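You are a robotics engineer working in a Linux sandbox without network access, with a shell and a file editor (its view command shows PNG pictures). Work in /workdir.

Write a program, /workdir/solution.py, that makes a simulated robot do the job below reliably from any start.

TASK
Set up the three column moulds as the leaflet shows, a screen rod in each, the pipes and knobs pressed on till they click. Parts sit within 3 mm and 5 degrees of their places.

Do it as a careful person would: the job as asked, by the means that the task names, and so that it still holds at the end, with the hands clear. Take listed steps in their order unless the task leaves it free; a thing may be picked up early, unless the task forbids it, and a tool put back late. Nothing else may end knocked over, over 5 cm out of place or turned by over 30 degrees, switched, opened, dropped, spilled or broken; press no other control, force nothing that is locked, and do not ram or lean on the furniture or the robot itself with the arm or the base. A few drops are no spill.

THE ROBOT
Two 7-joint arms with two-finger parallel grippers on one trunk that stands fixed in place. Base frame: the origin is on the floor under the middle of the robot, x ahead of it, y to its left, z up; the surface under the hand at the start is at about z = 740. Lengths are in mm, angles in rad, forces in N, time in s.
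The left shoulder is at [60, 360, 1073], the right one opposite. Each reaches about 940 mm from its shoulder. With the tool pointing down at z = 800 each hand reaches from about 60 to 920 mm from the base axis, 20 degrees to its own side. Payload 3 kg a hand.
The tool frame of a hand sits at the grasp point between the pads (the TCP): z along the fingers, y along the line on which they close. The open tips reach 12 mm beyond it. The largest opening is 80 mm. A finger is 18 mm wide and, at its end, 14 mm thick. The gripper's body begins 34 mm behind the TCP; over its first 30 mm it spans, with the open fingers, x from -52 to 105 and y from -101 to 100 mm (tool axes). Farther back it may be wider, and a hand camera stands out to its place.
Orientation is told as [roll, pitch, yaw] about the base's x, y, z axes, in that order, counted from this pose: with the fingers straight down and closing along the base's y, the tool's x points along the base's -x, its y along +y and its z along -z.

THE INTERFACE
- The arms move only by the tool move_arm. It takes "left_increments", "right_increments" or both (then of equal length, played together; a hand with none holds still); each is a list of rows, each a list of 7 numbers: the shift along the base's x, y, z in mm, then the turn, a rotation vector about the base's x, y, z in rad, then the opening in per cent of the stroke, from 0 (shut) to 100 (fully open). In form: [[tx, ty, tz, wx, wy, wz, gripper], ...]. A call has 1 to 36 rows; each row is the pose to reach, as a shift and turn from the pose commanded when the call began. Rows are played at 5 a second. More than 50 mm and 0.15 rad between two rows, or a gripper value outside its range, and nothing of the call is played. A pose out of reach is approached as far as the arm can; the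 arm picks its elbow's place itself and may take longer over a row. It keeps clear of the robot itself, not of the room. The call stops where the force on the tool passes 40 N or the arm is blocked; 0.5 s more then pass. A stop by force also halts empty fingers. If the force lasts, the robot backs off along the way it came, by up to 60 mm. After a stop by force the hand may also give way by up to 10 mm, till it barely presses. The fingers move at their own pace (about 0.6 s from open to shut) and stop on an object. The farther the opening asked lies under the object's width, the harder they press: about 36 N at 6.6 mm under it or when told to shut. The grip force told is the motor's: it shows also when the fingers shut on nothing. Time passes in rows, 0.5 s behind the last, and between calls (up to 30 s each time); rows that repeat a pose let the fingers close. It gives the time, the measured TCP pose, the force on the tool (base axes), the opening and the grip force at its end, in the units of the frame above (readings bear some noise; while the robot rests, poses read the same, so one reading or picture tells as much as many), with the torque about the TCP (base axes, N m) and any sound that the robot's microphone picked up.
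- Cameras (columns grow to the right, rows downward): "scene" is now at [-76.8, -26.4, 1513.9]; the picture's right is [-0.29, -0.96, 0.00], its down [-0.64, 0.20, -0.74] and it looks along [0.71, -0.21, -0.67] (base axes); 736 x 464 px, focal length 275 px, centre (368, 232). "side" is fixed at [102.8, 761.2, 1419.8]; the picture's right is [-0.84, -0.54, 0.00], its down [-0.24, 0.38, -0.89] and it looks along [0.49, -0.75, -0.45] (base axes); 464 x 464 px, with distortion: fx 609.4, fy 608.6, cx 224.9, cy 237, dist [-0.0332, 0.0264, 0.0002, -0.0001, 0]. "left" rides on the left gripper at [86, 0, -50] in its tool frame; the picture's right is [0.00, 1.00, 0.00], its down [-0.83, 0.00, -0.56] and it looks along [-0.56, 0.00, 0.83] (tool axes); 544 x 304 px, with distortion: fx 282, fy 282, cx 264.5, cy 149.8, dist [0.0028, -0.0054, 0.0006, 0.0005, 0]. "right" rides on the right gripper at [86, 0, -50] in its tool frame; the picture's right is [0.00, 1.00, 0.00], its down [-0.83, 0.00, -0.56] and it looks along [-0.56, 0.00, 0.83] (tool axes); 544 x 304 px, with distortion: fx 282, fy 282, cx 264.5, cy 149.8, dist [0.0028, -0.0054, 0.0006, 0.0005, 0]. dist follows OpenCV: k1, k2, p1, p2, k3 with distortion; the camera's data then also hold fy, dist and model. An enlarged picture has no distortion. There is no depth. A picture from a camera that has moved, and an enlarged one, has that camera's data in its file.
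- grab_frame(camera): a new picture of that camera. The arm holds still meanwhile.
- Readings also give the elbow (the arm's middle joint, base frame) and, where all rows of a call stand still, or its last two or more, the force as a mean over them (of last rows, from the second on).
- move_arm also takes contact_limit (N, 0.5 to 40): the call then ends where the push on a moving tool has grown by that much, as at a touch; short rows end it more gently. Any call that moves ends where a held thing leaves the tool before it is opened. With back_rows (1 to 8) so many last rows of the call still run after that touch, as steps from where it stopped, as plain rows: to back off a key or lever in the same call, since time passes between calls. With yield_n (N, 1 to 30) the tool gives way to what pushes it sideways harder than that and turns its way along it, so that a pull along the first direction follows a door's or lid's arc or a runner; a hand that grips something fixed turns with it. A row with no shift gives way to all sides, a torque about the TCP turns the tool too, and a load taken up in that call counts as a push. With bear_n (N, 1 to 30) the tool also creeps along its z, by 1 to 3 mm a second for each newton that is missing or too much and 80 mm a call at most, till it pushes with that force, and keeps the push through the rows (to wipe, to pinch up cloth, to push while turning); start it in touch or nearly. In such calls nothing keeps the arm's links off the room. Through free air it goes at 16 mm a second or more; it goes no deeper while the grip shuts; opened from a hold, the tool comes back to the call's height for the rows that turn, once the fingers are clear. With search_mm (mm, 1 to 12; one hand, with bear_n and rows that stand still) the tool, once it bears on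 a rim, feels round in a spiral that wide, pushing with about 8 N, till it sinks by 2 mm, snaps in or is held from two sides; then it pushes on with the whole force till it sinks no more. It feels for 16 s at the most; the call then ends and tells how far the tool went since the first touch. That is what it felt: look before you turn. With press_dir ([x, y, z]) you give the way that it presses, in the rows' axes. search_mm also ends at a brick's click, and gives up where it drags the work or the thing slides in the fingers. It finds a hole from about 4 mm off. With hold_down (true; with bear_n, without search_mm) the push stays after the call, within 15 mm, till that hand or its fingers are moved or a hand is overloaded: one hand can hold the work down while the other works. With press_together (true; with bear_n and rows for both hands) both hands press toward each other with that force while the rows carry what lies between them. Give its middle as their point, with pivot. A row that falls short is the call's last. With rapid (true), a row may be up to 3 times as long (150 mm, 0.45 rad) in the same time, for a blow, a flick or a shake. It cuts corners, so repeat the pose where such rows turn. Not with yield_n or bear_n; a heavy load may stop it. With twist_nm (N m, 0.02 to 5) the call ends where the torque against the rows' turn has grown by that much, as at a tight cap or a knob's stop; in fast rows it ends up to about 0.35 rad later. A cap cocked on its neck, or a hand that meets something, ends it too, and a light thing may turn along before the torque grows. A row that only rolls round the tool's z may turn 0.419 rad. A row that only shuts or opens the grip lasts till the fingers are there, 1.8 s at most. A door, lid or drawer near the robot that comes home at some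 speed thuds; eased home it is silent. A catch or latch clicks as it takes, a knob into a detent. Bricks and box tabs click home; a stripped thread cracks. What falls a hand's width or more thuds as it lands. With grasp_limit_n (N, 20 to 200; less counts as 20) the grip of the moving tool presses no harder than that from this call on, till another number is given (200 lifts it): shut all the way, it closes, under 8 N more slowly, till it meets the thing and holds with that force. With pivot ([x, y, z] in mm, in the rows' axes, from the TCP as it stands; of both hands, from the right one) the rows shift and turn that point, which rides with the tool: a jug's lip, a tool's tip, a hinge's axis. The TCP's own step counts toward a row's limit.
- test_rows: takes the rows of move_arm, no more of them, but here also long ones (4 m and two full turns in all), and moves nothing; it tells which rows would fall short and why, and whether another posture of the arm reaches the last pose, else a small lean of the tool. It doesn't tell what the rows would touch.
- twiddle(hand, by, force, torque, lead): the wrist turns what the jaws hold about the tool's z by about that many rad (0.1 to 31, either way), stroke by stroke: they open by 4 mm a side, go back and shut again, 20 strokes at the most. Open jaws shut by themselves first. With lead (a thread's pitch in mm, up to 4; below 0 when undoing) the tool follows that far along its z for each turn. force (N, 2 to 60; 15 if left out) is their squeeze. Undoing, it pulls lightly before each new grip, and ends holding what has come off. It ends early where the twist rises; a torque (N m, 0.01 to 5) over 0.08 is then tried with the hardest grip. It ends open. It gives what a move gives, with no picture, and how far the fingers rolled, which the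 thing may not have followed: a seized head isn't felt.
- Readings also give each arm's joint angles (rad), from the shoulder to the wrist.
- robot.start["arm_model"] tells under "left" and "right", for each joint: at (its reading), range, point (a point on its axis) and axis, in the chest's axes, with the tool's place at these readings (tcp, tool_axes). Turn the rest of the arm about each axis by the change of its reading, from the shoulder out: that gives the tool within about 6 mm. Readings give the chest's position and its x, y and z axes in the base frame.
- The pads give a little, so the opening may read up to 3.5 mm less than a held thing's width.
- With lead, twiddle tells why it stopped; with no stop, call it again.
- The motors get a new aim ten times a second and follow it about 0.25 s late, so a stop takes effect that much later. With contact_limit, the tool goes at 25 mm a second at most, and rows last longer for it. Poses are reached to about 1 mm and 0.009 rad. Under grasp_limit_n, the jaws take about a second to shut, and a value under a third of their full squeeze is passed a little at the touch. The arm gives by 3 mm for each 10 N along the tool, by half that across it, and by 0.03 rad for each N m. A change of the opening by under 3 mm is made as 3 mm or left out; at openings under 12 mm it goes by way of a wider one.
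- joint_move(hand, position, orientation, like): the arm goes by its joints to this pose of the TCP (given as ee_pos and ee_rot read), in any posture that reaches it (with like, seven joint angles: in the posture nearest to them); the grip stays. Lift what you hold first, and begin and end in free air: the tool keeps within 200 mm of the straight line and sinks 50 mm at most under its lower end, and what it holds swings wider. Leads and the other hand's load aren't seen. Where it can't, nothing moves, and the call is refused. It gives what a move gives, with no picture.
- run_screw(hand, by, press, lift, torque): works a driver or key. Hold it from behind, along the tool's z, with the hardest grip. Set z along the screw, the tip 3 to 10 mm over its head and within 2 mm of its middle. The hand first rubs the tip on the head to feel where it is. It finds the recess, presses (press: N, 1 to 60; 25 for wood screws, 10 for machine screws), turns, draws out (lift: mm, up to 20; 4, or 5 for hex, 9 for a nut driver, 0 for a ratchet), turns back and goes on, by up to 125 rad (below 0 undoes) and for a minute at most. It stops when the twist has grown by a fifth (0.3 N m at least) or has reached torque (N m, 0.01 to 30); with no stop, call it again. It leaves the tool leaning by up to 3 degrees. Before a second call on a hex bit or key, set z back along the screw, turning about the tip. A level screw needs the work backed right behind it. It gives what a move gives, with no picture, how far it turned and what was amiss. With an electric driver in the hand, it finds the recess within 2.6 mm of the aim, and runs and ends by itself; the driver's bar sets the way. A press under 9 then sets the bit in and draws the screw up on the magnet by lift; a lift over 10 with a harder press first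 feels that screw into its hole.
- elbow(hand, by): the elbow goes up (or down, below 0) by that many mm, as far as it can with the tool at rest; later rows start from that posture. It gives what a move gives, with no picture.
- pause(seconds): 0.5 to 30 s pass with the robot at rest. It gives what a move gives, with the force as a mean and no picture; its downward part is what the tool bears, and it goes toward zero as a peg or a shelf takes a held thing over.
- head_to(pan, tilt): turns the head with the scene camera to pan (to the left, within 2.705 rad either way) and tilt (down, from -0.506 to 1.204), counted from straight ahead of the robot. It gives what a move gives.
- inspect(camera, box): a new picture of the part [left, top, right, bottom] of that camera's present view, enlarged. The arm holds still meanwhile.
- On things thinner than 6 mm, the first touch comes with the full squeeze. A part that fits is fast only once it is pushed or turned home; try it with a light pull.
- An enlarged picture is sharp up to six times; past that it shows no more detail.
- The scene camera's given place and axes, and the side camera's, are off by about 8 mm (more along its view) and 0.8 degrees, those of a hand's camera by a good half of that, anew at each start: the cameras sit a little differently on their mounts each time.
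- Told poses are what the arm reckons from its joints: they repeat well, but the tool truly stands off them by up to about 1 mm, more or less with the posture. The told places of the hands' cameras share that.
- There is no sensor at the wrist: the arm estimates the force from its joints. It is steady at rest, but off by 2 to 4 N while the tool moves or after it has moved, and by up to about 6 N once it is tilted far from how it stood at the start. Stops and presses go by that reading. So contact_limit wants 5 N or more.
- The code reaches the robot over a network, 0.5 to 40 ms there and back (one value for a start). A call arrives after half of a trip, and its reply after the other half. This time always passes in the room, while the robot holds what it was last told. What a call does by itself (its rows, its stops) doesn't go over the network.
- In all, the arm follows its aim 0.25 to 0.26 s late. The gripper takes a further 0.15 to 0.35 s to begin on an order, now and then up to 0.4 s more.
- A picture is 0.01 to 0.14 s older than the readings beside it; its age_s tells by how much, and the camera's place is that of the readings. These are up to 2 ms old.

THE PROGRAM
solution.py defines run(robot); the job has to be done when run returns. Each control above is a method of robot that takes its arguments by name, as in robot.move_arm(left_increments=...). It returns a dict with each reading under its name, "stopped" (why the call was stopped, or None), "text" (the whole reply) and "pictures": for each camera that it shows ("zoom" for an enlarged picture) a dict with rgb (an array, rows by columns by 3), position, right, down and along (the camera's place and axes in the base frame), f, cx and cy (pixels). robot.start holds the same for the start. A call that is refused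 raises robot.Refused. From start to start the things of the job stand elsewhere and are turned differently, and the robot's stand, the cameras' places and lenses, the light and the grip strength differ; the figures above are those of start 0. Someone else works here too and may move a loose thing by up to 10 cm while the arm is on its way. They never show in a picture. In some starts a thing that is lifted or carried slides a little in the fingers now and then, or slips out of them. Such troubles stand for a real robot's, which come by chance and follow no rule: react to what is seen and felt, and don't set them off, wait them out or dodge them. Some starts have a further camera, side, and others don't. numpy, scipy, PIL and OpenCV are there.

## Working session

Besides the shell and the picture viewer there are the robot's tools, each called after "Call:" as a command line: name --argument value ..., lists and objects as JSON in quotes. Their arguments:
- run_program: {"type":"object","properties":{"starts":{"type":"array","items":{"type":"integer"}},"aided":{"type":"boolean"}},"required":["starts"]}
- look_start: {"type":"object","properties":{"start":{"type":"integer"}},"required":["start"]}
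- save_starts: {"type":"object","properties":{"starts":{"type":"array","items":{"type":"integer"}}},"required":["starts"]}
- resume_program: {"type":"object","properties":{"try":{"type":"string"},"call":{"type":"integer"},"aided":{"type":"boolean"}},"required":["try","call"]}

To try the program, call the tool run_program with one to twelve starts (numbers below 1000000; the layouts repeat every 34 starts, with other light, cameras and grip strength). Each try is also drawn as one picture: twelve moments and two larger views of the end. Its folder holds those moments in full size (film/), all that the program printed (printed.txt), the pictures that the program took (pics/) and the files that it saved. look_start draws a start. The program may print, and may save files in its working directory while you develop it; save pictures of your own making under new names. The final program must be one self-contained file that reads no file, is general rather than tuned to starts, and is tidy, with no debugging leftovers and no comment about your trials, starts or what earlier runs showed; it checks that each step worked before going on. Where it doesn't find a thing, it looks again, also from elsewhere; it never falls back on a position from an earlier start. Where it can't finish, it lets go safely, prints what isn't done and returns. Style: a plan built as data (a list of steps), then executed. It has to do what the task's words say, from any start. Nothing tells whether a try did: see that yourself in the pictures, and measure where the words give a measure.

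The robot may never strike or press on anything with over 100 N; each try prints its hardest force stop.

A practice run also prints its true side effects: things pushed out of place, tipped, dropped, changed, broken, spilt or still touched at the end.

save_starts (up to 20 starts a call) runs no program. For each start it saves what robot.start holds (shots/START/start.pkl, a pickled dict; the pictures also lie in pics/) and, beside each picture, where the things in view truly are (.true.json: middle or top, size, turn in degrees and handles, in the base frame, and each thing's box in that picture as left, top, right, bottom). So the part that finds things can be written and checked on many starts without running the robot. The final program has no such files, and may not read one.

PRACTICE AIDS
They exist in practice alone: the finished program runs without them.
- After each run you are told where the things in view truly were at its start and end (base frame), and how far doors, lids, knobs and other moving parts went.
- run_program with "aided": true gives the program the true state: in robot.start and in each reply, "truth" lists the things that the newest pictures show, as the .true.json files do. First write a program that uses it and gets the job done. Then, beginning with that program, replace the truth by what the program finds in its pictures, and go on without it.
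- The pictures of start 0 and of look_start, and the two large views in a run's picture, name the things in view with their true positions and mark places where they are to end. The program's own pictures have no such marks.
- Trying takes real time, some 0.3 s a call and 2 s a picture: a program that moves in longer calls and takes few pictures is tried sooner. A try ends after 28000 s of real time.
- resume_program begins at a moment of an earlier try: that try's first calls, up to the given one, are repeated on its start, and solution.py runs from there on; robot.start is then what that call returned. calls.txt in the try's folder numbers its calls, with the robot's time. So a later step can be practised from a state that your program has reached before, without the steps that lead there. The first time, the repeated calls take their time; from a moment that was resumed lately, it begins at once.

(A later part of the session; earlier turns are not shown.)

Call:
run_program --starts '[34,35,36,38,42,44,48,49,50,51,52,53]' --aided true

```text
start 34: the program ran to its end; ended at 506 s after 347 calls; force stops 0; side effects: none; picture: runs/022_start34/film.png
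truly, at the start (base frame, mm): foot bung middle [619.0, 35.0, 757.0], turned -112.0 degrees; flower screen rod middle [631.0, -514.0, 811.0], turned -110.0 degrees; guide lid middle [641.0, -611.0, 750.0], turned -61.0 degrees; foot bung middle [737.0, -23.0, 757.0], turned -91.0 degrees; flower screen rod middle [727.0, -518.0, 811.0], turned -84.0 degrees; guide lid middle [754.0, -614.0, 750.0], turned -88.0 degrees; foot bung middle [885.0, 38.0, 757.0], turned -83.0 degrees; flower screen rod middle [814.0, -512.0, 811.0], turned -106.0 degrees; guide lid middle [830.0, -626.0, 750.0], turned -91.0 degrees; pipe yoke middle [692.0, -325.0, 745.0], turned -85.0 degrees; mould pipe middle [641.0, -87.0, 795.0], turned 27.0 degrees; pull knob middle [608.0, -211.0, 751.0], turned 18.0 degrees; mould pipe middle [727.0, -110.0, 795.0], turned 2.0 degrees; pull knob middle [598.0, -280.0, 751.0], turned -6.0 degrees; mould pipe middle [847.0, -107.0, 795.0], turned 19.0 degrees; pull knob middle [612.0, -373.0, 751.0], turned -5.0 degrees
truly, at the end (base frame, mm): foot bung middle [824.0, -231.0, 765.0], turned -128.0 degrees; flower screen rod middle [824.0, -231.0, 853.0], turned -89.0 degrees; guide lid middle [825.0, -231.0, 882.0], turned -3.0 degrees; foot bung middle [825.0, -310.0, 765.0], turned -81.0 degrees; flower screen rod middle [824.0, -309.0, 853.0], turned -67.0 degrees; guide lid middle [825.0, -309.0, 882.0], turned -36.0 degrees; foot bung middle [825.0, -390.0, 765.0], turned -138.0 degrees; flower screen rod middle [824.0, -389.0, 853.0], turned -63.0 degrees; guide lid middle [824.0, -389.0, 882.0], turned -113.0 degrees; pipe yoke middle [824.0, -310.0, 835.0], turned -90.0 degrees; mould pipe middle [825.0, -310.0, 825.0], turned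 59.0 degrees; pull knob middle [824.0, -309.0, 923.0], turned -21.0 degrees; mould pipe middle [824.0, -231.0, 825.0], turned 33.0 degrees; pull knob middle [824.0, -389.0, 923.0], turned -18.0 degrees; mould pipe middle [825.0, -390.0, 825.0], turned 26.0 degrees; pull knob middle [824.0, -231.0, 923.0], turned 0.0 degrees
END placed 16 real 1007 s cpu 40

start 35: the program ran to its end; ended at 546 s after 373 calls; force stops 0; side effects: none; picture: runs/022_start35/film.png
truly, at the start (base frame, mm): foot bung middle [652.0, 20.0, 757.0], turned -95.0 degrees; flower screen rod middle [612.0, -464.0, 811.0], turned -124.0 degrees; guide lid middle [657.0, -616.0, 750.0], turned -98.0 degrees; foot bung middle [734.0, 3.0, 757.0], turned -91.0 degrees; flower screen rod middle [745.0, -499.0, 811.0], turned -100.0 degrees; guide lid middle [748.0, -595.0, 750.0], turned -79.0 degrees; foot bung middle [884.0, 32.0, 757.0], turned -92.0 degrees; flower screen rod middle [834.0, -482.0, 811.0], turned -116.0 degrees; guide lid middle [838.0, -606.0, 750.0], turned -85.0 degrees; pipe yoke middle [706.0, -311.0, 745.0], turned -84.0 degrees; mould pipe middle [609.0, -144.0, 795.0], turned -30.0 degrees; pull knob middle [593.0, -253.0, 751.0], turned -7.0 degrees; mould pipe middle [735.0, -116.0, 795.0], turned -6.0 degrees; pull knob middle [612.0, -328.0, 751.0], turned 10.0 degrees; mould pipe middle [849.0, -65.0, 795.0], turned -3.0 degrees; pull knob middle [623.0, -397.0, 751.0], turned 8.0 degrees
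truly, at the end (base frame, mm): foot bung middle [825.0, -231.0, 765.0], turned -73.0 degrees; flower screen rod middle [824.0, -230.0, 853.0], turned -109.0 degrees; guide lid middle [825.0, -230.0, 882.0], turned -42.0 degrees; foot bung middle [825.0, -311.0, 765.0], turned 59.0 degrees; flower screen rod middle [824.0, -310.0, 853.0], turned -101.0 degrees; guide lid middle [825.0, -310.0, 882.0], turned -27.0 degrees; foot bung middle [825.0, -389.0, 765.0], turned 156.0 degrees; flower screen rod middle [823.0, -389.0, 853.0], turned -34.0 degrees; guide lid middle [824.0, -389.0, 882.0], turned -101.0 degrees; pipe yoke middle [824.0, -310.0, 835.0], turned -90.0 degrees; mould pipe middle [825.0, -389.0, 825.0], turned -85.0 degrees; pull knob middle [824.0, -230.0, 923.0], turned 25.0 degrees; mould pipe middle [825.0, -231.0, 825.0], turned 26.0 degrees; pull knob middle [823.0, -389.0, 923.0], turned 8.0 degrees; mould pipe middle [825.0, -311.0, 825.0], turned -47.0 degrees; pull knob middle [824.0, -310.0, 923.0], turned 57.0 degrees
END placed 16 real 1034 s cpu 34

start 36: the program ran to its end; ended at 155 s after 85 calls; force stops 0; side effects: none; picture: runs/022_start36/film.png
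truly, at the start (base frame, mm): foot bung middle [643.0, -3.0, 757.0], turned -66.0 degrees; flower screen rod middle [650.0, -484.0, 811.0], turned -107.0 degrees; guide lid middle [644.0, -663.0, 750.0], turned -102.0 degrees; foot bung middle [733.0, 26.0, 757.0], turned -101.0 degrees; flower screen rod middle [706.0, -553.0, 811.0], turned -104.0 degrees; guide lid middle [744.0, -631.0, 750.0], turned -82.0 degrees; foot bung middle [839.0, -3.0, 757.0], turned -105.0 degrees; flower screen rod middle [829.0, -488.0, 811.0], turned -106.0 degrees; guide lid middle [823.0, -586.0, 750.0], turned -93.0 degrees; pipe yoke middle [733.0, -341.0, 745.0], turned -88.0 degrees; mould pipe middle [611.0, -170.0, 795.0], turned 4.0 degrees; pull knob middle [702.0, -169.0, 751.0], turned -16.0 degrees; mould pipe middle [754.0, -95.0, 795.0], turned 24.0 degrees; pull knob middle [612.0, -284.0, 751.0], turned -11.0 degrees; mould pipe middle [861.0, -137.0, 795.0], turned -14.0 degrees; pull knob middle [586.0, -373.0, 751.0], turned 9.0 degrees
truly, at the end (base frame, mm): foot bung middle [825.0, -230.0, 765.0], turned -43.0 degrees; flower screen rod middle [650.0, -484.0, 811.0], turned -107.0 degrees; guide lid middle [644.0, -663.0, 750.0], turned -102.0 degrees; foot bung middle [826.0, -310.0, 765.0], turned 108.0 degrees; flower screen rod middle [706.0, -553.0, 811.0], turned -104.0 degrees; guide lid middle [744.0, -631.0, 750.0], turned -82.0 degrees; foot bung middle [858.0, 95.0, 757.0], turned -105.0 degrees; flower screen rod middle [829.0, -488.0, 811.0], turned -106.0 degrees; guide lid middle [823.0, -586.0, 750.0], turned -93.0 degrees; pipe yoke middle [733.0, -341.0, 745.0], turned -88.0 degrees; mould pipe middle [611.0, -170.0, 795.0],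 turned 4.0 degrees; pull knob middle [702.0, -169.0, 751.0], turned -16.0 degrees; mould pipe middle [649.0, -90.0, 795.0], turned 44.0 degrees; pull knob middle [612.0, -284.0, 751.0], turned -11.0 degrees; mould pipe middle [861.0, -137.0, 795.0], turned -14.0 degrees; pull knob middle [586.0, -373.0, 751.0], turned 9.0 degrees
Trying again, as a part is not where it was.
Giving up, as no bung was found within reach.
Not done: the bung at -80 mm along the base.
Not done: the pipe at +80 mm along the base.
Not done: the pipe at +0 mm along the base.
Not done: the pipe at -80 mm along the base.
Not done: the yoke at +0 mm along the base.
Not done: the rod at +80 mm along the base.
Not done: the rod at +0 mm along the base.
Not done: the rod at -80 mm along the base.
Not done: the lid at +80 mm along the base.
Not done: the lid at +0 mm along the base.
Not done: the lid at -80 mm along the base.
Not done: the knob at +80 mm along the base.
Not done: the knob at +0 mm along the base.
Not done: the knob at -80 mm along the base.
END placed 2 real 299 s cpu 32

start 38: the program ran to its end; ended at 613 s after 419 calls; force stops 0; side effects: none; picture: runs/022_start38/film.png
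truly, at the start (base frame, mm): foot bung middle [635.0, 13.0, 757.0], turned -80.0 degrees; flower screen rod middle [604.0, -423.0, 811.0], turned -84.0 degrees; guide lid middle [622.0, -602.0, 750.0], turned -65.0 degrees; foot bung middle [727.0, 18.0, 757.0], turned -76.0 degrees; flower screen rod middle [693.0, -505.0, 811.0], turned -101.0 degrees; guide lid middle [746.0, -648.0, 750.0], turned -62.0 degrees; foot bung middle [857.0, -8.0, 757.0], turned -103.0 degrees; flower screen rod middle [796.0, -563.0, 811.0], turned -68.0 degrees; guide lid middle [854.0, -637.0, 750.0], turned -85.0 degrees; pipe yoke middle [703.0, -314.0, 745.0], turned -80.0 degrees; mould pipe middle [644.0, -88.0, 795.0], turned 19.0 degrees; pull knob middle [603.0, -244.0, 751.0], turned 25.0 degrees; mould pipe middle [758.0, -119.0, 795.0], turned 18.0 degrees; pull knob middle [598.0, -311.0, 751.0], turned 3.0 degrees; mould pipe middle [835.0, -88.0, 795.0], turned 15.0 degrees; pull knob middle [598.0, -370.0, 751.0], turned -7.0 degrees
truly, at the end (base frame, mm): foot bung middle [825.0, -310.0, 765.0], turned -97.0 degrees; flower screen rod middle [823.0, -231.0, 853.0], turned -69.0 degrees; guide lid middle [824.0, -231.0, 882.0], turned -5.0 degrees; foot bung middle [824.0, -231.0, 765.0], turned -20.0 degrees; flower screen rod middle [824.0, -311.0, 853.0], turned -84.0 degrees; guide lid middle [825.0, -311.0, 882.0], turned -2.0 degrees; foot bung middle [825.0, -391.0, 765.0], turned -111.0 degrees; flower screen rod middle [824.0, -391.0, 853.0], turned -53.0 degrees; guide lid middle [824.0, -391.0, 882.0], turned -112.0 degrees; pipe yoke middle [824.0, -311.0, 835.0], turned -90.0 degrees; mould pipe middle [824.0, -231.0, 825.0], turned 48.0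 degrees; pull knob middle [823.0, -231.0, 923.0], turned -2.0 degrees; mould pipe middle [825.0, -310.0, 825.0], turned 85.0 degrees; pull knob middle [824.0, -311.0, 923.0], turned -49.0 degrees; mould pipe middle [825.0, -391.0, 825.0], turned 26.0 degrees; pull knob middle [824.0, -391.0, 923.0], turned -6.0 degrees
Trying again, as the knob has shifted in the fingers.
Trying again, as the knob has shifted in the fingers.
Trying again, as the knob has shifted in the fingers.
END placed 16 real 1174 s cpu 39

start 42: the program ran to its end; ended at 526 s after 365 calls; force stops 1, the hardest at 40 N; side effects: none; picture: runs/022_start42/film.png
truly, at the start (base frame, mm): foot bung middle [631.0, -1.0, 757.0], turned -88.0 degrees; flower screen rod middle [607.0, -445.0, 811.0], turned -92.0 degrees; guide lid middle [629.0, -612.0, 750.0], turned -107.0 degrees; foot bung middle [712.0, 24.0, 757.0], turned -103.0 degrees; flower screen rod middle [697.0, -518.0, 811.0], turned -108.0 degrees; guide lid middle [735.0, -628.0, 750.0], turned -114.0 degrees; foot bung middle [825.0, -9.0, 757.0], turned -65.0 degrees; flower screen rod middle [786.0, -487.0, 811.0], turned -60.0 degrees; guide lid middle [821.0, -585.0, 750.0], turned -89.0 degrees; pipe yoke middle [695.0, -316.0, 745.0], turned -95.0 degrees; mould pipe middle [654.0, -118.0, 795.0], turned -6.0 degrees; pull knob middle [600.0, -179.0, 751.0], turned 27.0 degrees; mould pipe middle [735.0, -88.0, 795.0], turned -37.0 degrees; pull knob middle [608.0, -308.0, 751.0], turned 14.0 degrees; mould pipe middle [840.0, -118.0, 795.0], turned -13.0 degrees; pull knob middle [616.0, -357.0, 751.0], turned 19.0 degrees
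truly, at the end (base frame, mm): foot bung middle [826.0, -231.0, 765.0], turned 31.0 degrees; flower screen rod middle [826.0, -231.0, 853.0], turned -77.0 degrees; guide lid middle [826.0, -230.0, 882.0], turned -45.0 degrees; foot bung middle [826.0, -311.0, 765.0], turned -135.0 degrees; flower screen rod middle [825.0, -310.0, 853.0], turned -93.0 degrees; guide lid middle [826.0, -310.0, 882.0], turned -64.0 degrees; foot bung middle [825.0, -390.0, 765.0], turned -151.0 degrees; flower screen rod middle [825.0, -389.0, 853.0], turned -90.0 degrees; guide lid middle [825.0, -390.0, 882.0], turned -122.0 degrees; pipe yoke middle [825.0, -311.0, 835.0], turned -90.0 degrees; mould pipe middle [826.0, -231.0, 825.0], turned 24.0 degrees; pull knob middle [826.0, -231.0, 923.0], turned 15.0 degrees; mould pipe middle [826.0, -311.0, 825.0], turned 4.0 degrees; pull knob middle [825.0, -389.0, 923.0], turned 8.0 degrees; mould pipe middle [825.0, -390.0, 825.0], turned -86.0 degrees; pull knob middle [825.0, -310.0, 923.0], turned 87.0 degrees
Trying again, as a part is not where it was.
END placed 16 real 1037 s cpu 38

start 44: the program ran to its end; ended at 1091 s after 708 calls; force stops 12, the hardest at 60 N; side effects: none; picture: runs/022_start44/film.png
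truly, at the start (base frame, mm): foot bung middle [630.0, 16.0, 757.0], turned -69.0 degrees; flower screen rod middle [611.0, -507.0, 811.0], turned -104.0 degrees; guide lid middle [752.0, -692.0, 750.0], turned -95.0 degrees; foot bung middle [724.0, -31.0, 757.0], turned -88.0 degrees; flower screen rod middle [640.0, -438.0, 811.0], turned -109.0 degrees; guide lid middle [655.0, -600.0, 750.0], turned -60.0 degrees; foot bung middle [868.0, 18.0, 757.0], turned -82.0 degrees; flower screen rod middle [756.0, -501.0, 811.0], turned -104.0 degrees; guide lid middle [833.0, -630.0, 750.0], turned -111.0 degrees; pipe yoke middle [723.0, -308.0, 745.0], turned -89.0 degrees; mould pipe middle [612.0, -98.0, 795.0], turned 6.0 degrees; pull knob middle [589.0, -265.0, 751.0], turned -24.0 degrees; mould pipe middle [735.0, -109.0, 795.0], turned -16.0 degrees; pull knob middle [645.0, -233.0, 751.0], turned -12.0 degrees; mould pipe middle [869.0, -63.0, 795.0], turned -32.0 degrees; pull knob middle [622.0, -329.0, 751.0], turned 17.0 degrees
truly, at the end (base frame, mm): foot bung middle [826.0, -229.0, 765.0], turned -83.0 degrees; flower screen rod middle [611.0, -507.0, 811.0], turned -104.0 degrees; guide lid middle [752.0, -692.0, 750.0], turned -95.0 degrees; foot bung middle [601.0, -186.0, 757.0], turned -84.0 degrees; flower screen rod middle [640.0, -438.0, 811.0], turned -109.0 degrees; guide lid middle [655.0, -600.0, 750.0], turned -60.0 degrees; foot bung middle [868.0, 18.0, 757.0], turned -82.0 degrees; flower screen rod middle [756.0, -501.0, 811.0], turned -104.0 degrees; guide lid middle [833.0, -630.0, 750.0], turned -111.0 degrees; pipe yoke middle [723.0, -308.0, 745.0], turned -89.0 degrees; mould pipe middle [612.0, -98.0, 795.0], turned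 6.0 degrees; pull knob middle [589.0, -265.0, 751.0], turned -24.0 degrees; mould pipe middle [735.0, -109.0, 795.0], turned -16.0 degrees; pull knob middle [645.0, -233.0, 751.0], turned -12.0 degrees; mould pipe middle [869.0, -63.0, 795.0], turned -32.0 degrees; pull knob middle [622.0, -329.0, 751.0], turned 17.0 degrees
Trying again, as the bung left the fingers.
Trying again, as the right arm was stopped on its way.
Trying again, as the right arm was stopped on its way.
Trying again, as the right arm was stopped on its way.
Trying again, as the right arm was stopped on its way.
Trying again, as the right arm was stopped on its way.
Trying again, as the right arm was stopped on its way.
Trying again, as the right arm was stopped on its way.
Trying again, as a part is not where it was.
Trying again, as the right arm was stopped on its way.
Trying again, as the right arm was stopped on its way.
Trying again, as the right arm was stopped on its way.
Trying again, as the right arm was stopped on its way.
Trying again, as the right arm was stopped on its way.
Giving up, as the bung could not be put in its place.
Not done: the bung at +80 mm along the base.
Not done: the bung at +0 mm along the base.
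Not done: the bung at -80 mm along the base.
Not done: the pipe at +80 mm along the base.
Not done: the pipe at +0 mm along the base.
Not done: the pipe at -80 mm along the base.
Not done: the yoke at +0 mm along the base.
Not done: the rod at +80 mm along the base.
Not done: the rod at +0 mm along the base.
Not done: the rod at -80 mm along the base.
Not done: the lid at +80 mm along the base.
Not done: the lid at +0 mm along the base.
Not done: the lid at -80 mm along the base.
Not done: the knob at +80 mm along the base.
Not done: the knob at +0 mm along the base.
Not done: the knob at -80 mm along the base.
END placed 0 real 1857 s cpu 148

start 48: the program ran to its end; ended at 564 s after 378 calls; force stops 0; side effects: none; picture: runs/022_start48/film.png
truly, at the start (base frame, mm): foot bung middle [604.0, -1.0, 757.0], turned -91.0 degrees; flower screen rod middle [634.0, -522.0, 811.0], turned -98.0 degrees; guide lid middle [615.0, -607.0, 750.0], turned -64.0 degrees; foot bung middle [714.0, -24.0, 757.0], turned -82.0 degrees; flower screen rod middle [735.0, -520.0, 811.0], turned -90.0 degrees; guide lid middle [735.0, -603.0, 750.0], turned -114.0 degrees; foot bung middle [869.0, 22.0, 757.0], turned -63.0 degrees; flower screen rod middle [820.0, -483.0, 811.0], turned -113.0 degrees; guide lid middle [824.0, -630.0, 750.0], turned -68.0 degrees; pipe yoke middle [703.0, -337.0, 745.0], turned -101.0 degrees; mould pipe middle [601.0, -150.0, 795.0], turned 6.0 degrees; pull knob middle [611.0, -229.0, 751.0], turned -12.0 degrees; mould pipe middle [692.0, -127.0, 795.0], turned -5.0 degrees; pull knob middle [582.0, -314.0, 751.0], turned -7.0 degrees; mould pipe middle [840.0, -114.0, 795.0], turned 6.0 degrees; pull knob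 middle [595.0, -437.0, 751.0], turned -25.0 degrees
truly, at the end (base frame, mm): foot bung middle [826.0, -230.0, 765.0], turned -92.0 degrees; flower screen rod middle [825.0, -230.0, 853.0], turned -76.0 degrees; guide lid middle [825.0, -230.0, 882.0], turned -5.0 degrees; foot bung middle [825.0, -309.0, 765.0], turned -37.0 degrees; flower screen rod middle [824.0, -310.0, 853.0], turned -74.0 degrees; guide lid middle [824.0, -310.0, 882.0], turned -61.0 degrees; foot bung middle [826.0, -389.0, 765.0], turned -120.0 degrees; flower screen rod middle [825.0, -389.0, 853.0], turned -22.0 degrees; guide lid middle [825.0, -389.0, 882.0], turned -85.0 degrees; pipe yoke middle [826.0, -310.0, 835.0], turned -90.0 degrees; mould pipe middle [826.0, -230.0, 825.0], turned 39.0 degrees; pull knob middle [825.0, -389.0, 923.0], turned -21.0 degrees; mould pipe middle [825.0, -309.0, 825.0], turned 34.0 degrees; pull knob middle [824.0, -310.0, 923.0], turned -14.0 degrees; mould pipe middle [826.0, -389.0, 825.0], turned 13.0 degrees; pull knob middle [825.0, -230.0, 923.0], turned -8.0 degrees
Trying again, as a part is not where it was.
Trying again, as a part is not where it was.
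END placed 16 real 1056 s cpu 43

start 49: the program ran to its end; ended at 540 s after 373 calls; force stops 0; side effects: none; picture: runs/022_start49/film.png
truly, at the start (base frame, mm): foot bung middle [613.0, 1.0, 757.0], turned -87.0 degrees; flower screen rod middle [643.0, -505.0, 811.0], turned -107.0 degrees; guide lid middle [634.0, -591.0, 750.0], turned -77.0 degrees; foot bung middle [743.0, -6.0, 757.0], turned -72.0 degrees; flower screen rod middle [734.0, -492.0, 811.0], turned -95.0 degrees; guide lid middle [724.0, -646.0, 750.0], turned -66.0 degrees; foot bung middle [840.0, 18.0, 757.0], turned -92.0 degrees; flower screen rod middle [809.0, -511.0, 811.0], turned -70.0 degrees; guide lid middle [829.0, -623.0, 750.0], turned -65.0 degrees; pipe yoke middle [742.0, -312.0, 745.0], turned -90.0 degrees; mould pipe middle [618.0, -190.0, 795.0], turned -17.0 degrees; pull knob middle [646.0, -261.0, 751.0], turned 5.0 degrees; mould pipe middle [718.0, -119.0, 795.0], turned 21.0 degrees; pull knob middle [589.0, -266.0, 751.0], turned 12.0 degrees; mould pipe middle [869.0, -90.0, 795.0], turned -13.0 degrees; pull knob middle [595.0, -314.0, 751.0], turned -26.0 degrees
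truly, at the end (base frame, mm): foot bung middle [824.0, -231.0, 765.0], turned -77.0 degrees; flower screen rod middle [824.0, -231.0, 853.0], turned -85.0 degrees; guide lid middle [825.0, -231.0, 882.0], turned -3.0 degrees; foot bung middle [825.0, -310.0, 765.0], turned -153.0 degrees; flower screen rod middle [825.0, -310.0, 853.0], turned -78.0 degrees; guide lid middle [825.0, -309.0, 882.0], turned -7.0 degrees; foot bung middle [825.0, -389.0, 765.0], turned -117.0 degrees; flower screen rod middle [824.0, -389.0, 853.0], turned -24.0 degrees; guide lid middle [825.0, -389.0, 882.0], turned -81.0 degrees; pipe yoke middle [824.0, -311.0, 835.0], turned -90.0 degrees; mould pipe middle [825.0, -310.0, 825.0], turned 21.0 degrees; pull knob middle [824.0, -231.0, 923.0], turned 2.0 degrees; mould pipe middle [824.0, -231.0, 825.0], turned 50.0 degrees; pull knob middle [825.0, -310.0, 923.0], turned -64.0 degrees; mould pipe middle [825.0, -389.0, 825.0], turned 68.0 degrees; pull knob middle [824.0, -389.0, 923.0], turned -25.0 degrees
Trying again, as the lid left the fingers.
END placed 16 real 1013 s cpu 33

start 50: the program ran to its end; ended at 576 s after 393 calls; force stops 0; side effects: none; picture: runs/022_start50/film.png
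truly, at the start (base frame, mm): foot bung middle [655.0, 12.0, 757.0], turned -71.0 degrees; flower screen rod middle [626.0, -460.0, 811.0], turned -110.0 degrees; guide lid middle [637.0, -630.0, 750.0], turned -107.0 degrees; foot bung middle [736.0, 25.0, 757.0], turned -92.0 degrees; flower screen rod middle [689.0, -527.0, 811.0], turned -93.0 degrees; guide lid middle [747.0, -600.0, 750.0], turned -97.0 degrees; foot bung middle [874.0, -1.0, 757.0], turned -104.0 degrees; flower screen rod middle [857.0, -520.0, 811.0], turned -92.0 degrees; guide lid middle [852.0, -611.0, 750.0], turned -104.0 degrees; pipe yoke middle [740.0, -321.0, 745.0], turned -84.0 degrees; mould pipe middle [621.0, -72.0, 795.0], turned -8.0 degrees; pull knob middle [598.0, -263.0, 751.0], turned 21.0 degrees; mould pipe middle [712.0, -103.0, 795.0], turned 18.0 degrees; pull knob middle [663.0, -329.0, 751.0], turned -15.0 degrees; mould pipe middle [804.0, -105.0, 795.0], turned -30.0 degrees; pull knob middle [594.0, -335.0, 751.0], turned -24.0 degrees
truly, at the end (base frame, mm): foot bung middle [825.0, -311.0, 765.0], turned 38.0 degrees; flower screen rod middle [825.0, -310.0, 853.0], turned -95.0 degrees; guide lid middle [825.0, -230.0, 882.0], turned -47.0 degrees; foot bung middle [825.0, -231.0, 765.0], turned -123.0 degrees; flower screen rod middle [824.0, -231.0, 853.0], turned -71.0 degrees; guide lid middle [826.0, -310.0, 882.0], turned -35.0 degrees; foot bung middle [825.0, -391.0, 765.0], turned -140.0 degrees; flower screen rod middle [823.0, -391.0, 853.0], turned -70.0 degrees; guide lid middle [824.0, -391.0, 882.0], turned -125.0 degrees; pipe yoke middle [826.0, -311.0, 835.0], turned -90.0 degrees; mould pipe middle [825.0, -311.0, 825.0], turned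 20.0 degrees; pull knob middle [825.0, -310.0, 923.0], turned -22.0 degrees; mould pipe middle [825.0, -231.0, 825.0], turned 53.0 degrees; pull knob middle [824.0, -231.0, 923.0], turned -11.0 degrees; mould pipe middle [825.0, -391.0, 825.0], turned -30.0 degrees; pull knob middle [824.0, -391.0, 923.0], turned -22.0 degrees
Trying again, as the pipe left the fingers.
END placed 16 real 1132 s cpu 48

start 51: the program ran to its end; ended at 519 s after 358 calls; force stops 1, the hardest at 40 N; side effects: none; picture: runs/022_start51/film.png
truly, at the start (base frame, mm): foot bung middle [603.0, -22.0, 757.0], turned -78.0 degrees; flower screen rod middle [618.0, -471.0, 811.0], turned -68.0 degrees; guide lid middle [747.0, -693.0, 750.0], turned -74.0 degrees; foot bung middle [734.0, -11.0, 757.0], turned -88.0 degrees; flower screen rod middle [708.0, -523.0, 811.0], turned -90.0 degrees; guide lid middle [753.0, -592.0, 750.0], turned -86.0 degrees; foot bung middle [815.0, 20.0, 757.0], turned -96.0 degrees; flower screen rod middle [862.0, -514.0, 811.0], turned -96.0 degrees; guide lid middle [855.0, -623.0, 750.0], turned -102.0 degrees; pipe yoke middle [705.0, -333.0, 745.0], turned -87.0 degrees; mould pipe middle [622.0, -136.0, 795.0], turned 29.0 degrees; pull knob middle [615.0, -234.0, 751.0], turned 24.0 degrees; mould pipe middle [725.0, -96.0, 795.0], turned 11.0 degrees; pull knob middle [601.0, -322.0, 751.0], turned -5.0 degrees; mould pipe middle [813.0, -128.0, 795.0], turned -35.0 degrees; pull knob middle [611.0, -394.0, 751.0], turned 27.0 degrees
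truly, at the end (base frame, mm): foot bung middle [825.0, -231.0, 765.0], turned 39.0 degrees; flower screen rod middle [825.0, -231.0, 853.0], turned -51.0 degrees; guide lid middle [825.0, -310.0, 882.0], turned 21.0 degrees; foot bung middle [824.0, -310.0, 765.0], turned 7.0 degrees; flower screen rod middle [824.0, -310.0, 853.0], turned -68.0 degrees; guide lid middle [825.0, -231.0, 882.0], turned -85.0 degrees; foot bung middle [825.0, -389.0, 765.0], turned -118.0 degrees; flower screen rod middle [824.0, -389.0, 853.0], turned -72.0 degrees; guide lid middle [824.0, -389.0, 882.0], turned -125.0 degrees; pipe yoke middle [825.0, -310.0, 835.0], turned -90.0 degrees; mould pipe middle [825.0, -231.0, 825.0], turned 56.0 degrees; pull knob middle [825.0, -231.0, 923.0], turned 16.0 degrees; mould pipe middle [824.0, -310.0, 825.0], turned 57.0 degrees; pull knob middle [824.0, -389.0, 923.0], turned -8.0 degrees; mould pipe middle [825.0, -389.0, 825.0], turned -53.0 degrees; pull knob middle [824.0, -310.0, 923.0], turned 61.0 degrees
END placed 16 real 976 s cpu 34

start 52: the program ran to its end; ended at 495 s after 349 calls; force stops 0; side effects: none; picture: runs/022_start52/film.png
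truly, at the start (base frame, mm): foot bung middle [605.0, 15.0, 757.0], turned -102.0 degrees; flower screen rod middle [665.0, -487.0, 811.0], turned -116.0 degrees; guide lid middle [607.0, -611.0, 750.0], turned -105.0 degrees; foot bung middle [693.0, 2.0, 757.0], turned -78.0 degrees; flower screen rod middle [756.0, -514.0, 811.0], turned -60.0 degrees; guide lid middle [700.0, -617.0, 750.0], turned -88.0 degrees; foot bung middle [797.0, -10.0, 757.0], turned -57.0 degrees; flower screen rod middle [881.0, -563.0, 811.0], turned -101.0 degrees; guide lid middle [807.0, -597.0, 750.0], turned -104.0 degrees; pipe yoke middle [740.0, -295.0, 745.0], turned -83.0 degrees; mould pipe middle [598.0, -139.0, 795.0], turned 9.0 degrees; pull knob middle [621.0, -199.0, 751.0], turned 11.0 degrees; mould pipe middle [703.0, -100.0, 795.0], turned 28.0 degrees; pull knob middle [624.0, -246.0, 751.0], turned 3.0 degrees; mould pipe middle [879.0, -117.0, 795.0], turned -20.0 degrees; pull knob middle [641.0, -415.0, 751.0], turned 4.0 degrees
truly, at the end (base frame, mm): foot bung middle [826.0, -230.0, 765.0], turned -56.0 degrees; flower screen rod middle [824.0, -230.0, 853.0], turned -100.0 degrees; guide lid middle [825.0, -230.0, 882.0], turned -48.0 degrees; foot bung middle [825.0, -310.0, 765.0], turned 25.0 degrees; flower screen rod middle [824.0, -309.0, 853.0], turned -59.0 degrees; guide lid middle [825.0, -309.0, 882.0], turned -35.0 degrees; foot bung middle [826.0, -390.0, 765.0], turned 178.0 degrees; flower screen rod middle [825.0, -389.0, 853.0], turned -93.0 degrees; guide lid middle [826.0, -389.0, 882.0], turned -126.0 degrees; pipe yoke middle [826.0, -309.0, 835.0], turned -90.0 degrees; mould pipe middle [825.0, -310.0, 825.0], turned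 47.0 degrees; pull knob middle [824.0, -309.0, 923.0], turned -74.0 degrees; mould pipe middle [826.0, -230.0, 825.0], turned 64.0 degrees; pull knob middle [825.0, -389.0, 923.0], turned -11.0 degrees; mould pipe middle [826.0, -390.0, 825.0], turned 31.0 degrees; pull knob middle [824.0, -230.0, 923.0], turned 18.0 degrees
Trying again, as a part is not where it was.
END placed 16 real 941 s cpu 31

start 53: the program ran to its end; ended at 541 s after 379 calls; force stops 0; side effects: none; picture: runs/022_start53/film.png
truly, at the start (base frame, mm): foot bung middle [617.0, 26.0, 757.0], turned -62.0 degrees; flower screen rod middle [624.0, -449.0, 811.0], turned -93.0 degrees; guide lid middle [641.0, -595.0, 750.0], turned -98.0 degrees; foot bung middle [716.0, 10.0, 757.0], turned -59.0 degrees; flower screen rod middle [750.0, -525.0, 811.0], turned -113.0 degrees; guide lid middle [730.0, -609.0, 750.0], turned -102.0 degrees; foot bung middle [861.0, 11.0, 757.0], turned -117.0 degrees; flower screen rod middle [841.0, -511.0, 811.0], turned -83.0 degrees; guide lid middle [837.0, -658.0, 750.0], turned -69.0 degrees; pipe yoke middle [702.0, -338.0, 745.0], turned -90.0 degrees; mould pipe middle [619.0, -141.0, 795.0], turned -22.0 degrees; pull knob middle [621.0, -262.0, 751.0], turned 13.0 degrees; mould pipe middle [701.0, -113.0, 795.0], turned -1.0 degrees; pull knob middle [592.0, -221.0, 751.0], turned 6.0 degrees; mould pipe middle [773.0, -80.0, 795.0], turned 2.0 degrees; pull knob middle [608.0, -350.0, 751.0], turned 14.0 degrees
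truly, at the end (base frame, mm): foot bung middle [824.0, -231.0, 765.0], turned -60.0 degrees; flower screen rod middle [824.0, -232.0, 853.0], turned -79.0 degrees; guide lid middle [824.0, -232.0, 882.0], turned -45.0 degrees; foot bung middle [825.0, -311.0, 765.0], turned 52.0 degrees; flower screen rod middle [824.0, -311.0, 853.0], turned -106.0 degrees; guide lid middle [825.0, -311.0, 882.0], turned -45.0 degrees; foot bung middle [824.0, -390.0, 765.0], turned 103.0 degrees; flower screen rod middle [824.0, -390.0, 853.0], turned -54.0 degrees; guide lid middle [824.0, -390.0, 882.0], turned -86.0 degrees; pipe yoke middle [825.0, -310.0, 835.0], turned -90.0 degrees; mould pipe middle [824.0, -390.0, 825.0], turned -77.0 degrees; pull knob middle [824.0, -311.0, 923.0], turned 60.0 degrees; mould pipe middle [825.0, -311.0, 825.0], turned 40.0 degrees; pull knob middle [824.0, -390.0, 923.0], turned -5.0 degrees; mould pipe middle [824.0, -231.0, 825.0], turned 46.0 degrees; pull knob middle [824.0, -232.0, 923.0], turned 24.0 degrees
END placed 16 real 1015 s cpu 34
```

```bash
cd /workdir; head -120 runs/022_start44/log.txt | cut -c1-230
```

```text
  23    28 survey cpu 9 base [ 825.03 -308.41  740.  ] [0. 0. 1.] cam [-2.68  0.28 -0.33] [-1.  1.  2.] missing []
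  23    28 p[611.4 -96.5] p[ 734.3 -107.9] p[868.5 -61. ] r[ 757.1 -499.8] r[ 640.9 -437. ] r[ 611.2 -505.7] y[ 723.2 -306.7] b[723.9 -29.7] b[868.2  20.1] b[629.9  17.8] l[ 833.9 -628.9] l[ 752.5 -690.8] l[ 655.5 -598.5] k[ 644.5
  23    28 == STEP 0 bung 80.0
  23    28 fetch right bung [629.91  17.83] lean 0.17 hold 44 0.0 final cost 35
  25    40    sight [0.02 0.71] 1.00 0.97 true[630.0, 16.0, 757.0] tilt 0 d=[-0.07  2.54  0.  ]
  27    42    sight [-0.   -0.35] 1.00 1.00 true[630.0, 16.0, 757.0] tilt 0 d=[-0.07  2.19  0.  ]
  29    44    lower True F [ 0.9 -0.1  0.2] tcp [629.9   18.17 776.9 ] w 62.1
  30    46    held [-0.14  0.07 -0.23] [ 2.  6. -2.] w 42.9 grip 28.7
  32    51    inhand [ 0.63 -0.31 -0.03] [ 0. -9. -2.] 0.65 1.00 true[825.0, -230.0, 801.0] tilt 0 d=[0.45 1.38 0.07]
  32    51    aim [ 0.39 -0.02  0.18] ['0.45 0.97']
  34    53       ! stopped in row 2 (right hand): the held thing left the tool; the commanded pose is now the []
  34    53    NOGRIP F [-1.1 -0.4  0.8] foot [-0.26 -0.4  19.99] tilt 8 w 27.3
  34    53 PRINT Trying again, as the bung left the fingers.
  34    53    missing ['bung']
  36    57    suspects bung [] cpu 0
  38    59    suspects bung [] cpu 0
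  40    62    suspects bung [] cpu 0
  42    66    suspects bung [] cpu 0
  44    70    suspects bung [] cpu 0
  46    74    suspects bung [] cpu 0
  48    80    suspects bung [] cpu 0
  50    82    suspects bung [] cpu 0
  52    86    suspects bung [] cpu 0
  54    89    suspects bung [] cpu 0
  56    91    suspects bung [] cpu 0
  58    95    suspects bung [] cpu 0
  60    98    suspects bung [] cpu 0
  60    98    still missing ['bung'] after 13 views
  60    98 fetch right bung [724.32 -29.64] lean 0.17 hold 44 0.0 final cost 73
  62   102    sight [-0.69 -0.07] 1.00 0.84 true[724.0, -31.0, 757.0] tilt 0 d=[-0.37  1.29  0.  ]
  64   104    sight [0.25 0.1 ] 1.00 0.99 true[724.0, -31.0, 757.0] tilt 0 d=[-0.12  1.39  0.  ]
  66   107    lower True F [0.8 1.1 0.2] tcp [724.3  -30.33 778.  ] w 62.1
  67   108    held [-0.25 -0.07  0.72] [-1. -0. -6.] w 42.7 grip 28.6
  69   115    inhand [-0.33  0.12  0.42] [ 3.  5. -0.] 0.34 0.95 true[826.0, -230.0, 801.0] tilt 1 d=[-0.97  1.02  0.32]
  69   115    aim [-0.66 -0.25  0.18] ['0.35 0.63']
  72   118       ! stopped in row 2 (right hand): the force on the tool passed its limit at 56 N (the reading []
  72   118 PRINT Trying again, as the right arm was stopped on its way.
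  74   125    inhand [ 0.25 -0.65  0.37] [-12.   0.   0.] 0.59 1.00 true[600.0, 7.0, 791.0] tilt 1 d=[-0.56  1.69  0.09]
  77   128    lower True F [-0.4 -1.   2.6] tcp [599.7    7.97 777.3 ] w 42.7
  77   128    let go F [-0.4 -1.   2.6] tcp [599.7    7.97 777.3 ] w 42.7
  85   139    identify bung True [600.26   7.82 757.  ] tilt 0 head 0 rate 0.95 3 true[600.0, 6.0, 757.0] tilt 0 d=[0.26 1.82 0.  ] cpu 3
  85   139    missing ['bung']
  87   145    suspects bung [] cpu 0
  89   147    suspects bung [] cpu 0
  91   150    suspects bung [] cpu 0
  93   152    suspects bung [] cpu 0
  95   155    suspects bung [] cpu 0
  97   157    suspects bung [] cpu 0
  99   160    suspects bung [] cpu 0
 101   162    suspects bung [] cpu 0
 103   166    suspects bung [] cpu 0
 105   169    suspects bung [] cpu 0
 107   172    suspects bung [] cpu 0
 109   174    suspects bung [] cpu 0
 111   177    suspects bung [] cpu 0
 111   177    still missing ['bung'] after 13 views
 111   177 fetch right bung [600.35   8.05] lean 0.17 hold 44 0.0 final cost 45
 113   181    sight [ 0.28 -0.35] 1.00 0.90 true[600.0, 6.0, 757.0] tilt 0 d=[0.63 1.7  0.  ]
 115   183    sight [-0.12 -0.14] 1.00 0.97 true[600.0, 6.0, 757.0] tilt 0 d=[0.51 1.55 0.  ]
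 117   185    lower True F [2.1 0.  0.7] tcp [600.4    7.77 776.3 ] w 61.8
 118   187    held [ 0.24  0.   -0.82] [-0.  2.  2.] w 42.9 grip 29.2
 120   193    inhand [-0.09 -0.67 -0.62] [-9.  0. -4.] 0.31 0.97 true[825.0, -230.0, 800.0] tilt 0 d=[-0.69  1.41 -0.22]
 120   193    aim [-0.44 -0.37  0.12] ['0.35 0.71']
 123   196       ! stopped in row 2 (right hand): the force on the tool passed its limit at 56 N (the reading []
 123   196 PRINT Trying again, as the right arm was stopped on its way.
 125   203    inhand [ 0.09 -0.61  1.17] [-17.   7.   1.] 0.58 1.00 true[601.0, 5.0, 792.0] tilt 2 d=[ 0.26  1.91 -0.16]
 127   205    lower True F [-0.6 -0.2  5.4] tcp [599.4    8.37 776.5 ] w 42.7
 127   205    let go F [-0.6 -0.2  5.4] tcp [599.4    8.37 776.5 ] w 42.7
 137   219    identify bung True [599.67   8.49 757.  ] tilt 0 head 0 rate 0.95 3 true[600.0, 7.0, 757.0] tilt 0 d=[-0.33  1.49  0.  ] cpu 3
 137   219    missing ['bung']
 139   224    suspects bung [] cpu 0
 142   227    suspects bung [] cpu 0
 145   231    suspects bung [] cpu 0
 148   234    suspects bung [] cpu 0
 151   237    suspects bung [] cpu 0
 153   240    suspects bung [] cpu 0
 156   244    suspects bung [] cpu 0
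 159   247    suspects bung [] cpu 0
 161   251    suspects bung [] cpu 0
 163   254    suspects bung [] cpu 0
 165   256    suspects bung [] cpu 0
 168   260    suspects bung [] cpu 0
 170   262    suspects bung [] cpu 0
 170   262    still missing ['bung'] after 13 views
 170   262 fetch right bung [599.74   8.57] lean 0.17 hold 44 0.0 final cost 44
 173   267    sight [ 0.01 -0.18] 1.00 0.94 true[600.0, 7.0, 757.0] tilt 0 d=[-0.25  1.39  0.  ]
 175   269    sight [ 0.38 -0.5 ] 1.00 0.99 true[600.0, 7.0, 757.0] tilt 0 d=[0.13 0.89 0.  ]
 177   271    lower True F [ 1.3 -0.3  0.6] tcp [600.3    7.57 777.6 ] w 61.6
 178   273    held [-0.07 -0.    0.24] [ 0.  8. -1.] w 42.7 grip 28.8
 181   280    inhand [-0.33 -0.07  0.22] [ 0.  5. -2.] 0.35 0.95 true[825.0, -229.0, 800.0] tilt 0 d=[-0.57  0.74  0.62]
 181   280    aim [-0.51 -0.44  0.14] ['0.36 0.76']
 184   283       ! stopped in row 2 (right hand): the force on the tool passed its limit at 40 N (the reading []
 184   283 PRINT Trying again, as the right arm was stopped on its way.
 186   290    inhand [ 0.07 -1.22  1.06] [-23.   6.   3.] 0.58 1.00 true[599.0, 6.0, 791.0] tilt 2 d=[0.   1.89 0.67]
 189   294    lower True F [0.4 0.3 3.1] tcp [600.4    7.97 776.6 ] w 42.7
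 189   294    let go F [0.4 0.3 3.1] tcp [600.4    7.97 776.6 ] w 42.7
 197   305    identify bung True [600.6    7.94 757.  ] tilt 0 head 0 rate 0.95 3 true[601.0, 6.0, 757.0] tilt 0 d=[-0.4   1.94  0.  ] cpu 2
 197   305    missing ['bung']
 199   310    suspects bung [] cpu 0
 201   312    suspects bung [] cpu 0
 203   315    suspects bung [] cpu 0
 205   317    suspects bung [] cpu 0
 207   320    suspects bung [] cpu 0
 209   322    suspects bung [] cpu 0
 211   325    suspects bung [] cpu 0
 213   327    suspects bung [] cpu 0
 215   331    suspects bung [] cpu 0
 217   334    suspects bung [] cpu 0
 219   336    suspects bung [] cpu 0
 221   339    suspects bung [] cpu 0
 223   342    suspects bung [] cpu 0
 223   342    still missing ['bung'] after 13 views
 223   342 fetch right bung [600.75   7.89] lean 0.17 hold 44 0.0 final cost 45
 225   346    sight [-0.24  0.26] 1.00 0.89 true[601.0, 6.0, 757.0] tilt 0 d=[-0.49  2.15  0.  ]
 227   348    sight [-0.06 -0.05] 1.00 0.99 true[601.0, 6.0, 757.0] tilt 0 d=[-0.55  2.11  0.  ]
 229   350    lower True F [1.4 0.3 0.1] tcp [599.7    8.77 776.6 ] w 61.8
 230   352    held [ 0.1  -0.07 -0.34] [-3.  1.  4.] w 42.9 grip 29.1
 232   359    inhand [-0.21  0.14  0.43] [ 2.  3. -0.] 0.31 0.94 true[824.0, -229.0, 801.0] tilt 0 d=[0.21 1.46 0.73]
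 232   359    aim [-0.29  0.12  0.17] ['0.32 0.69']
 234   361       ! stopped in row 2 (right hand): the force on the tool passed its limit at 42 N (the reading []
```

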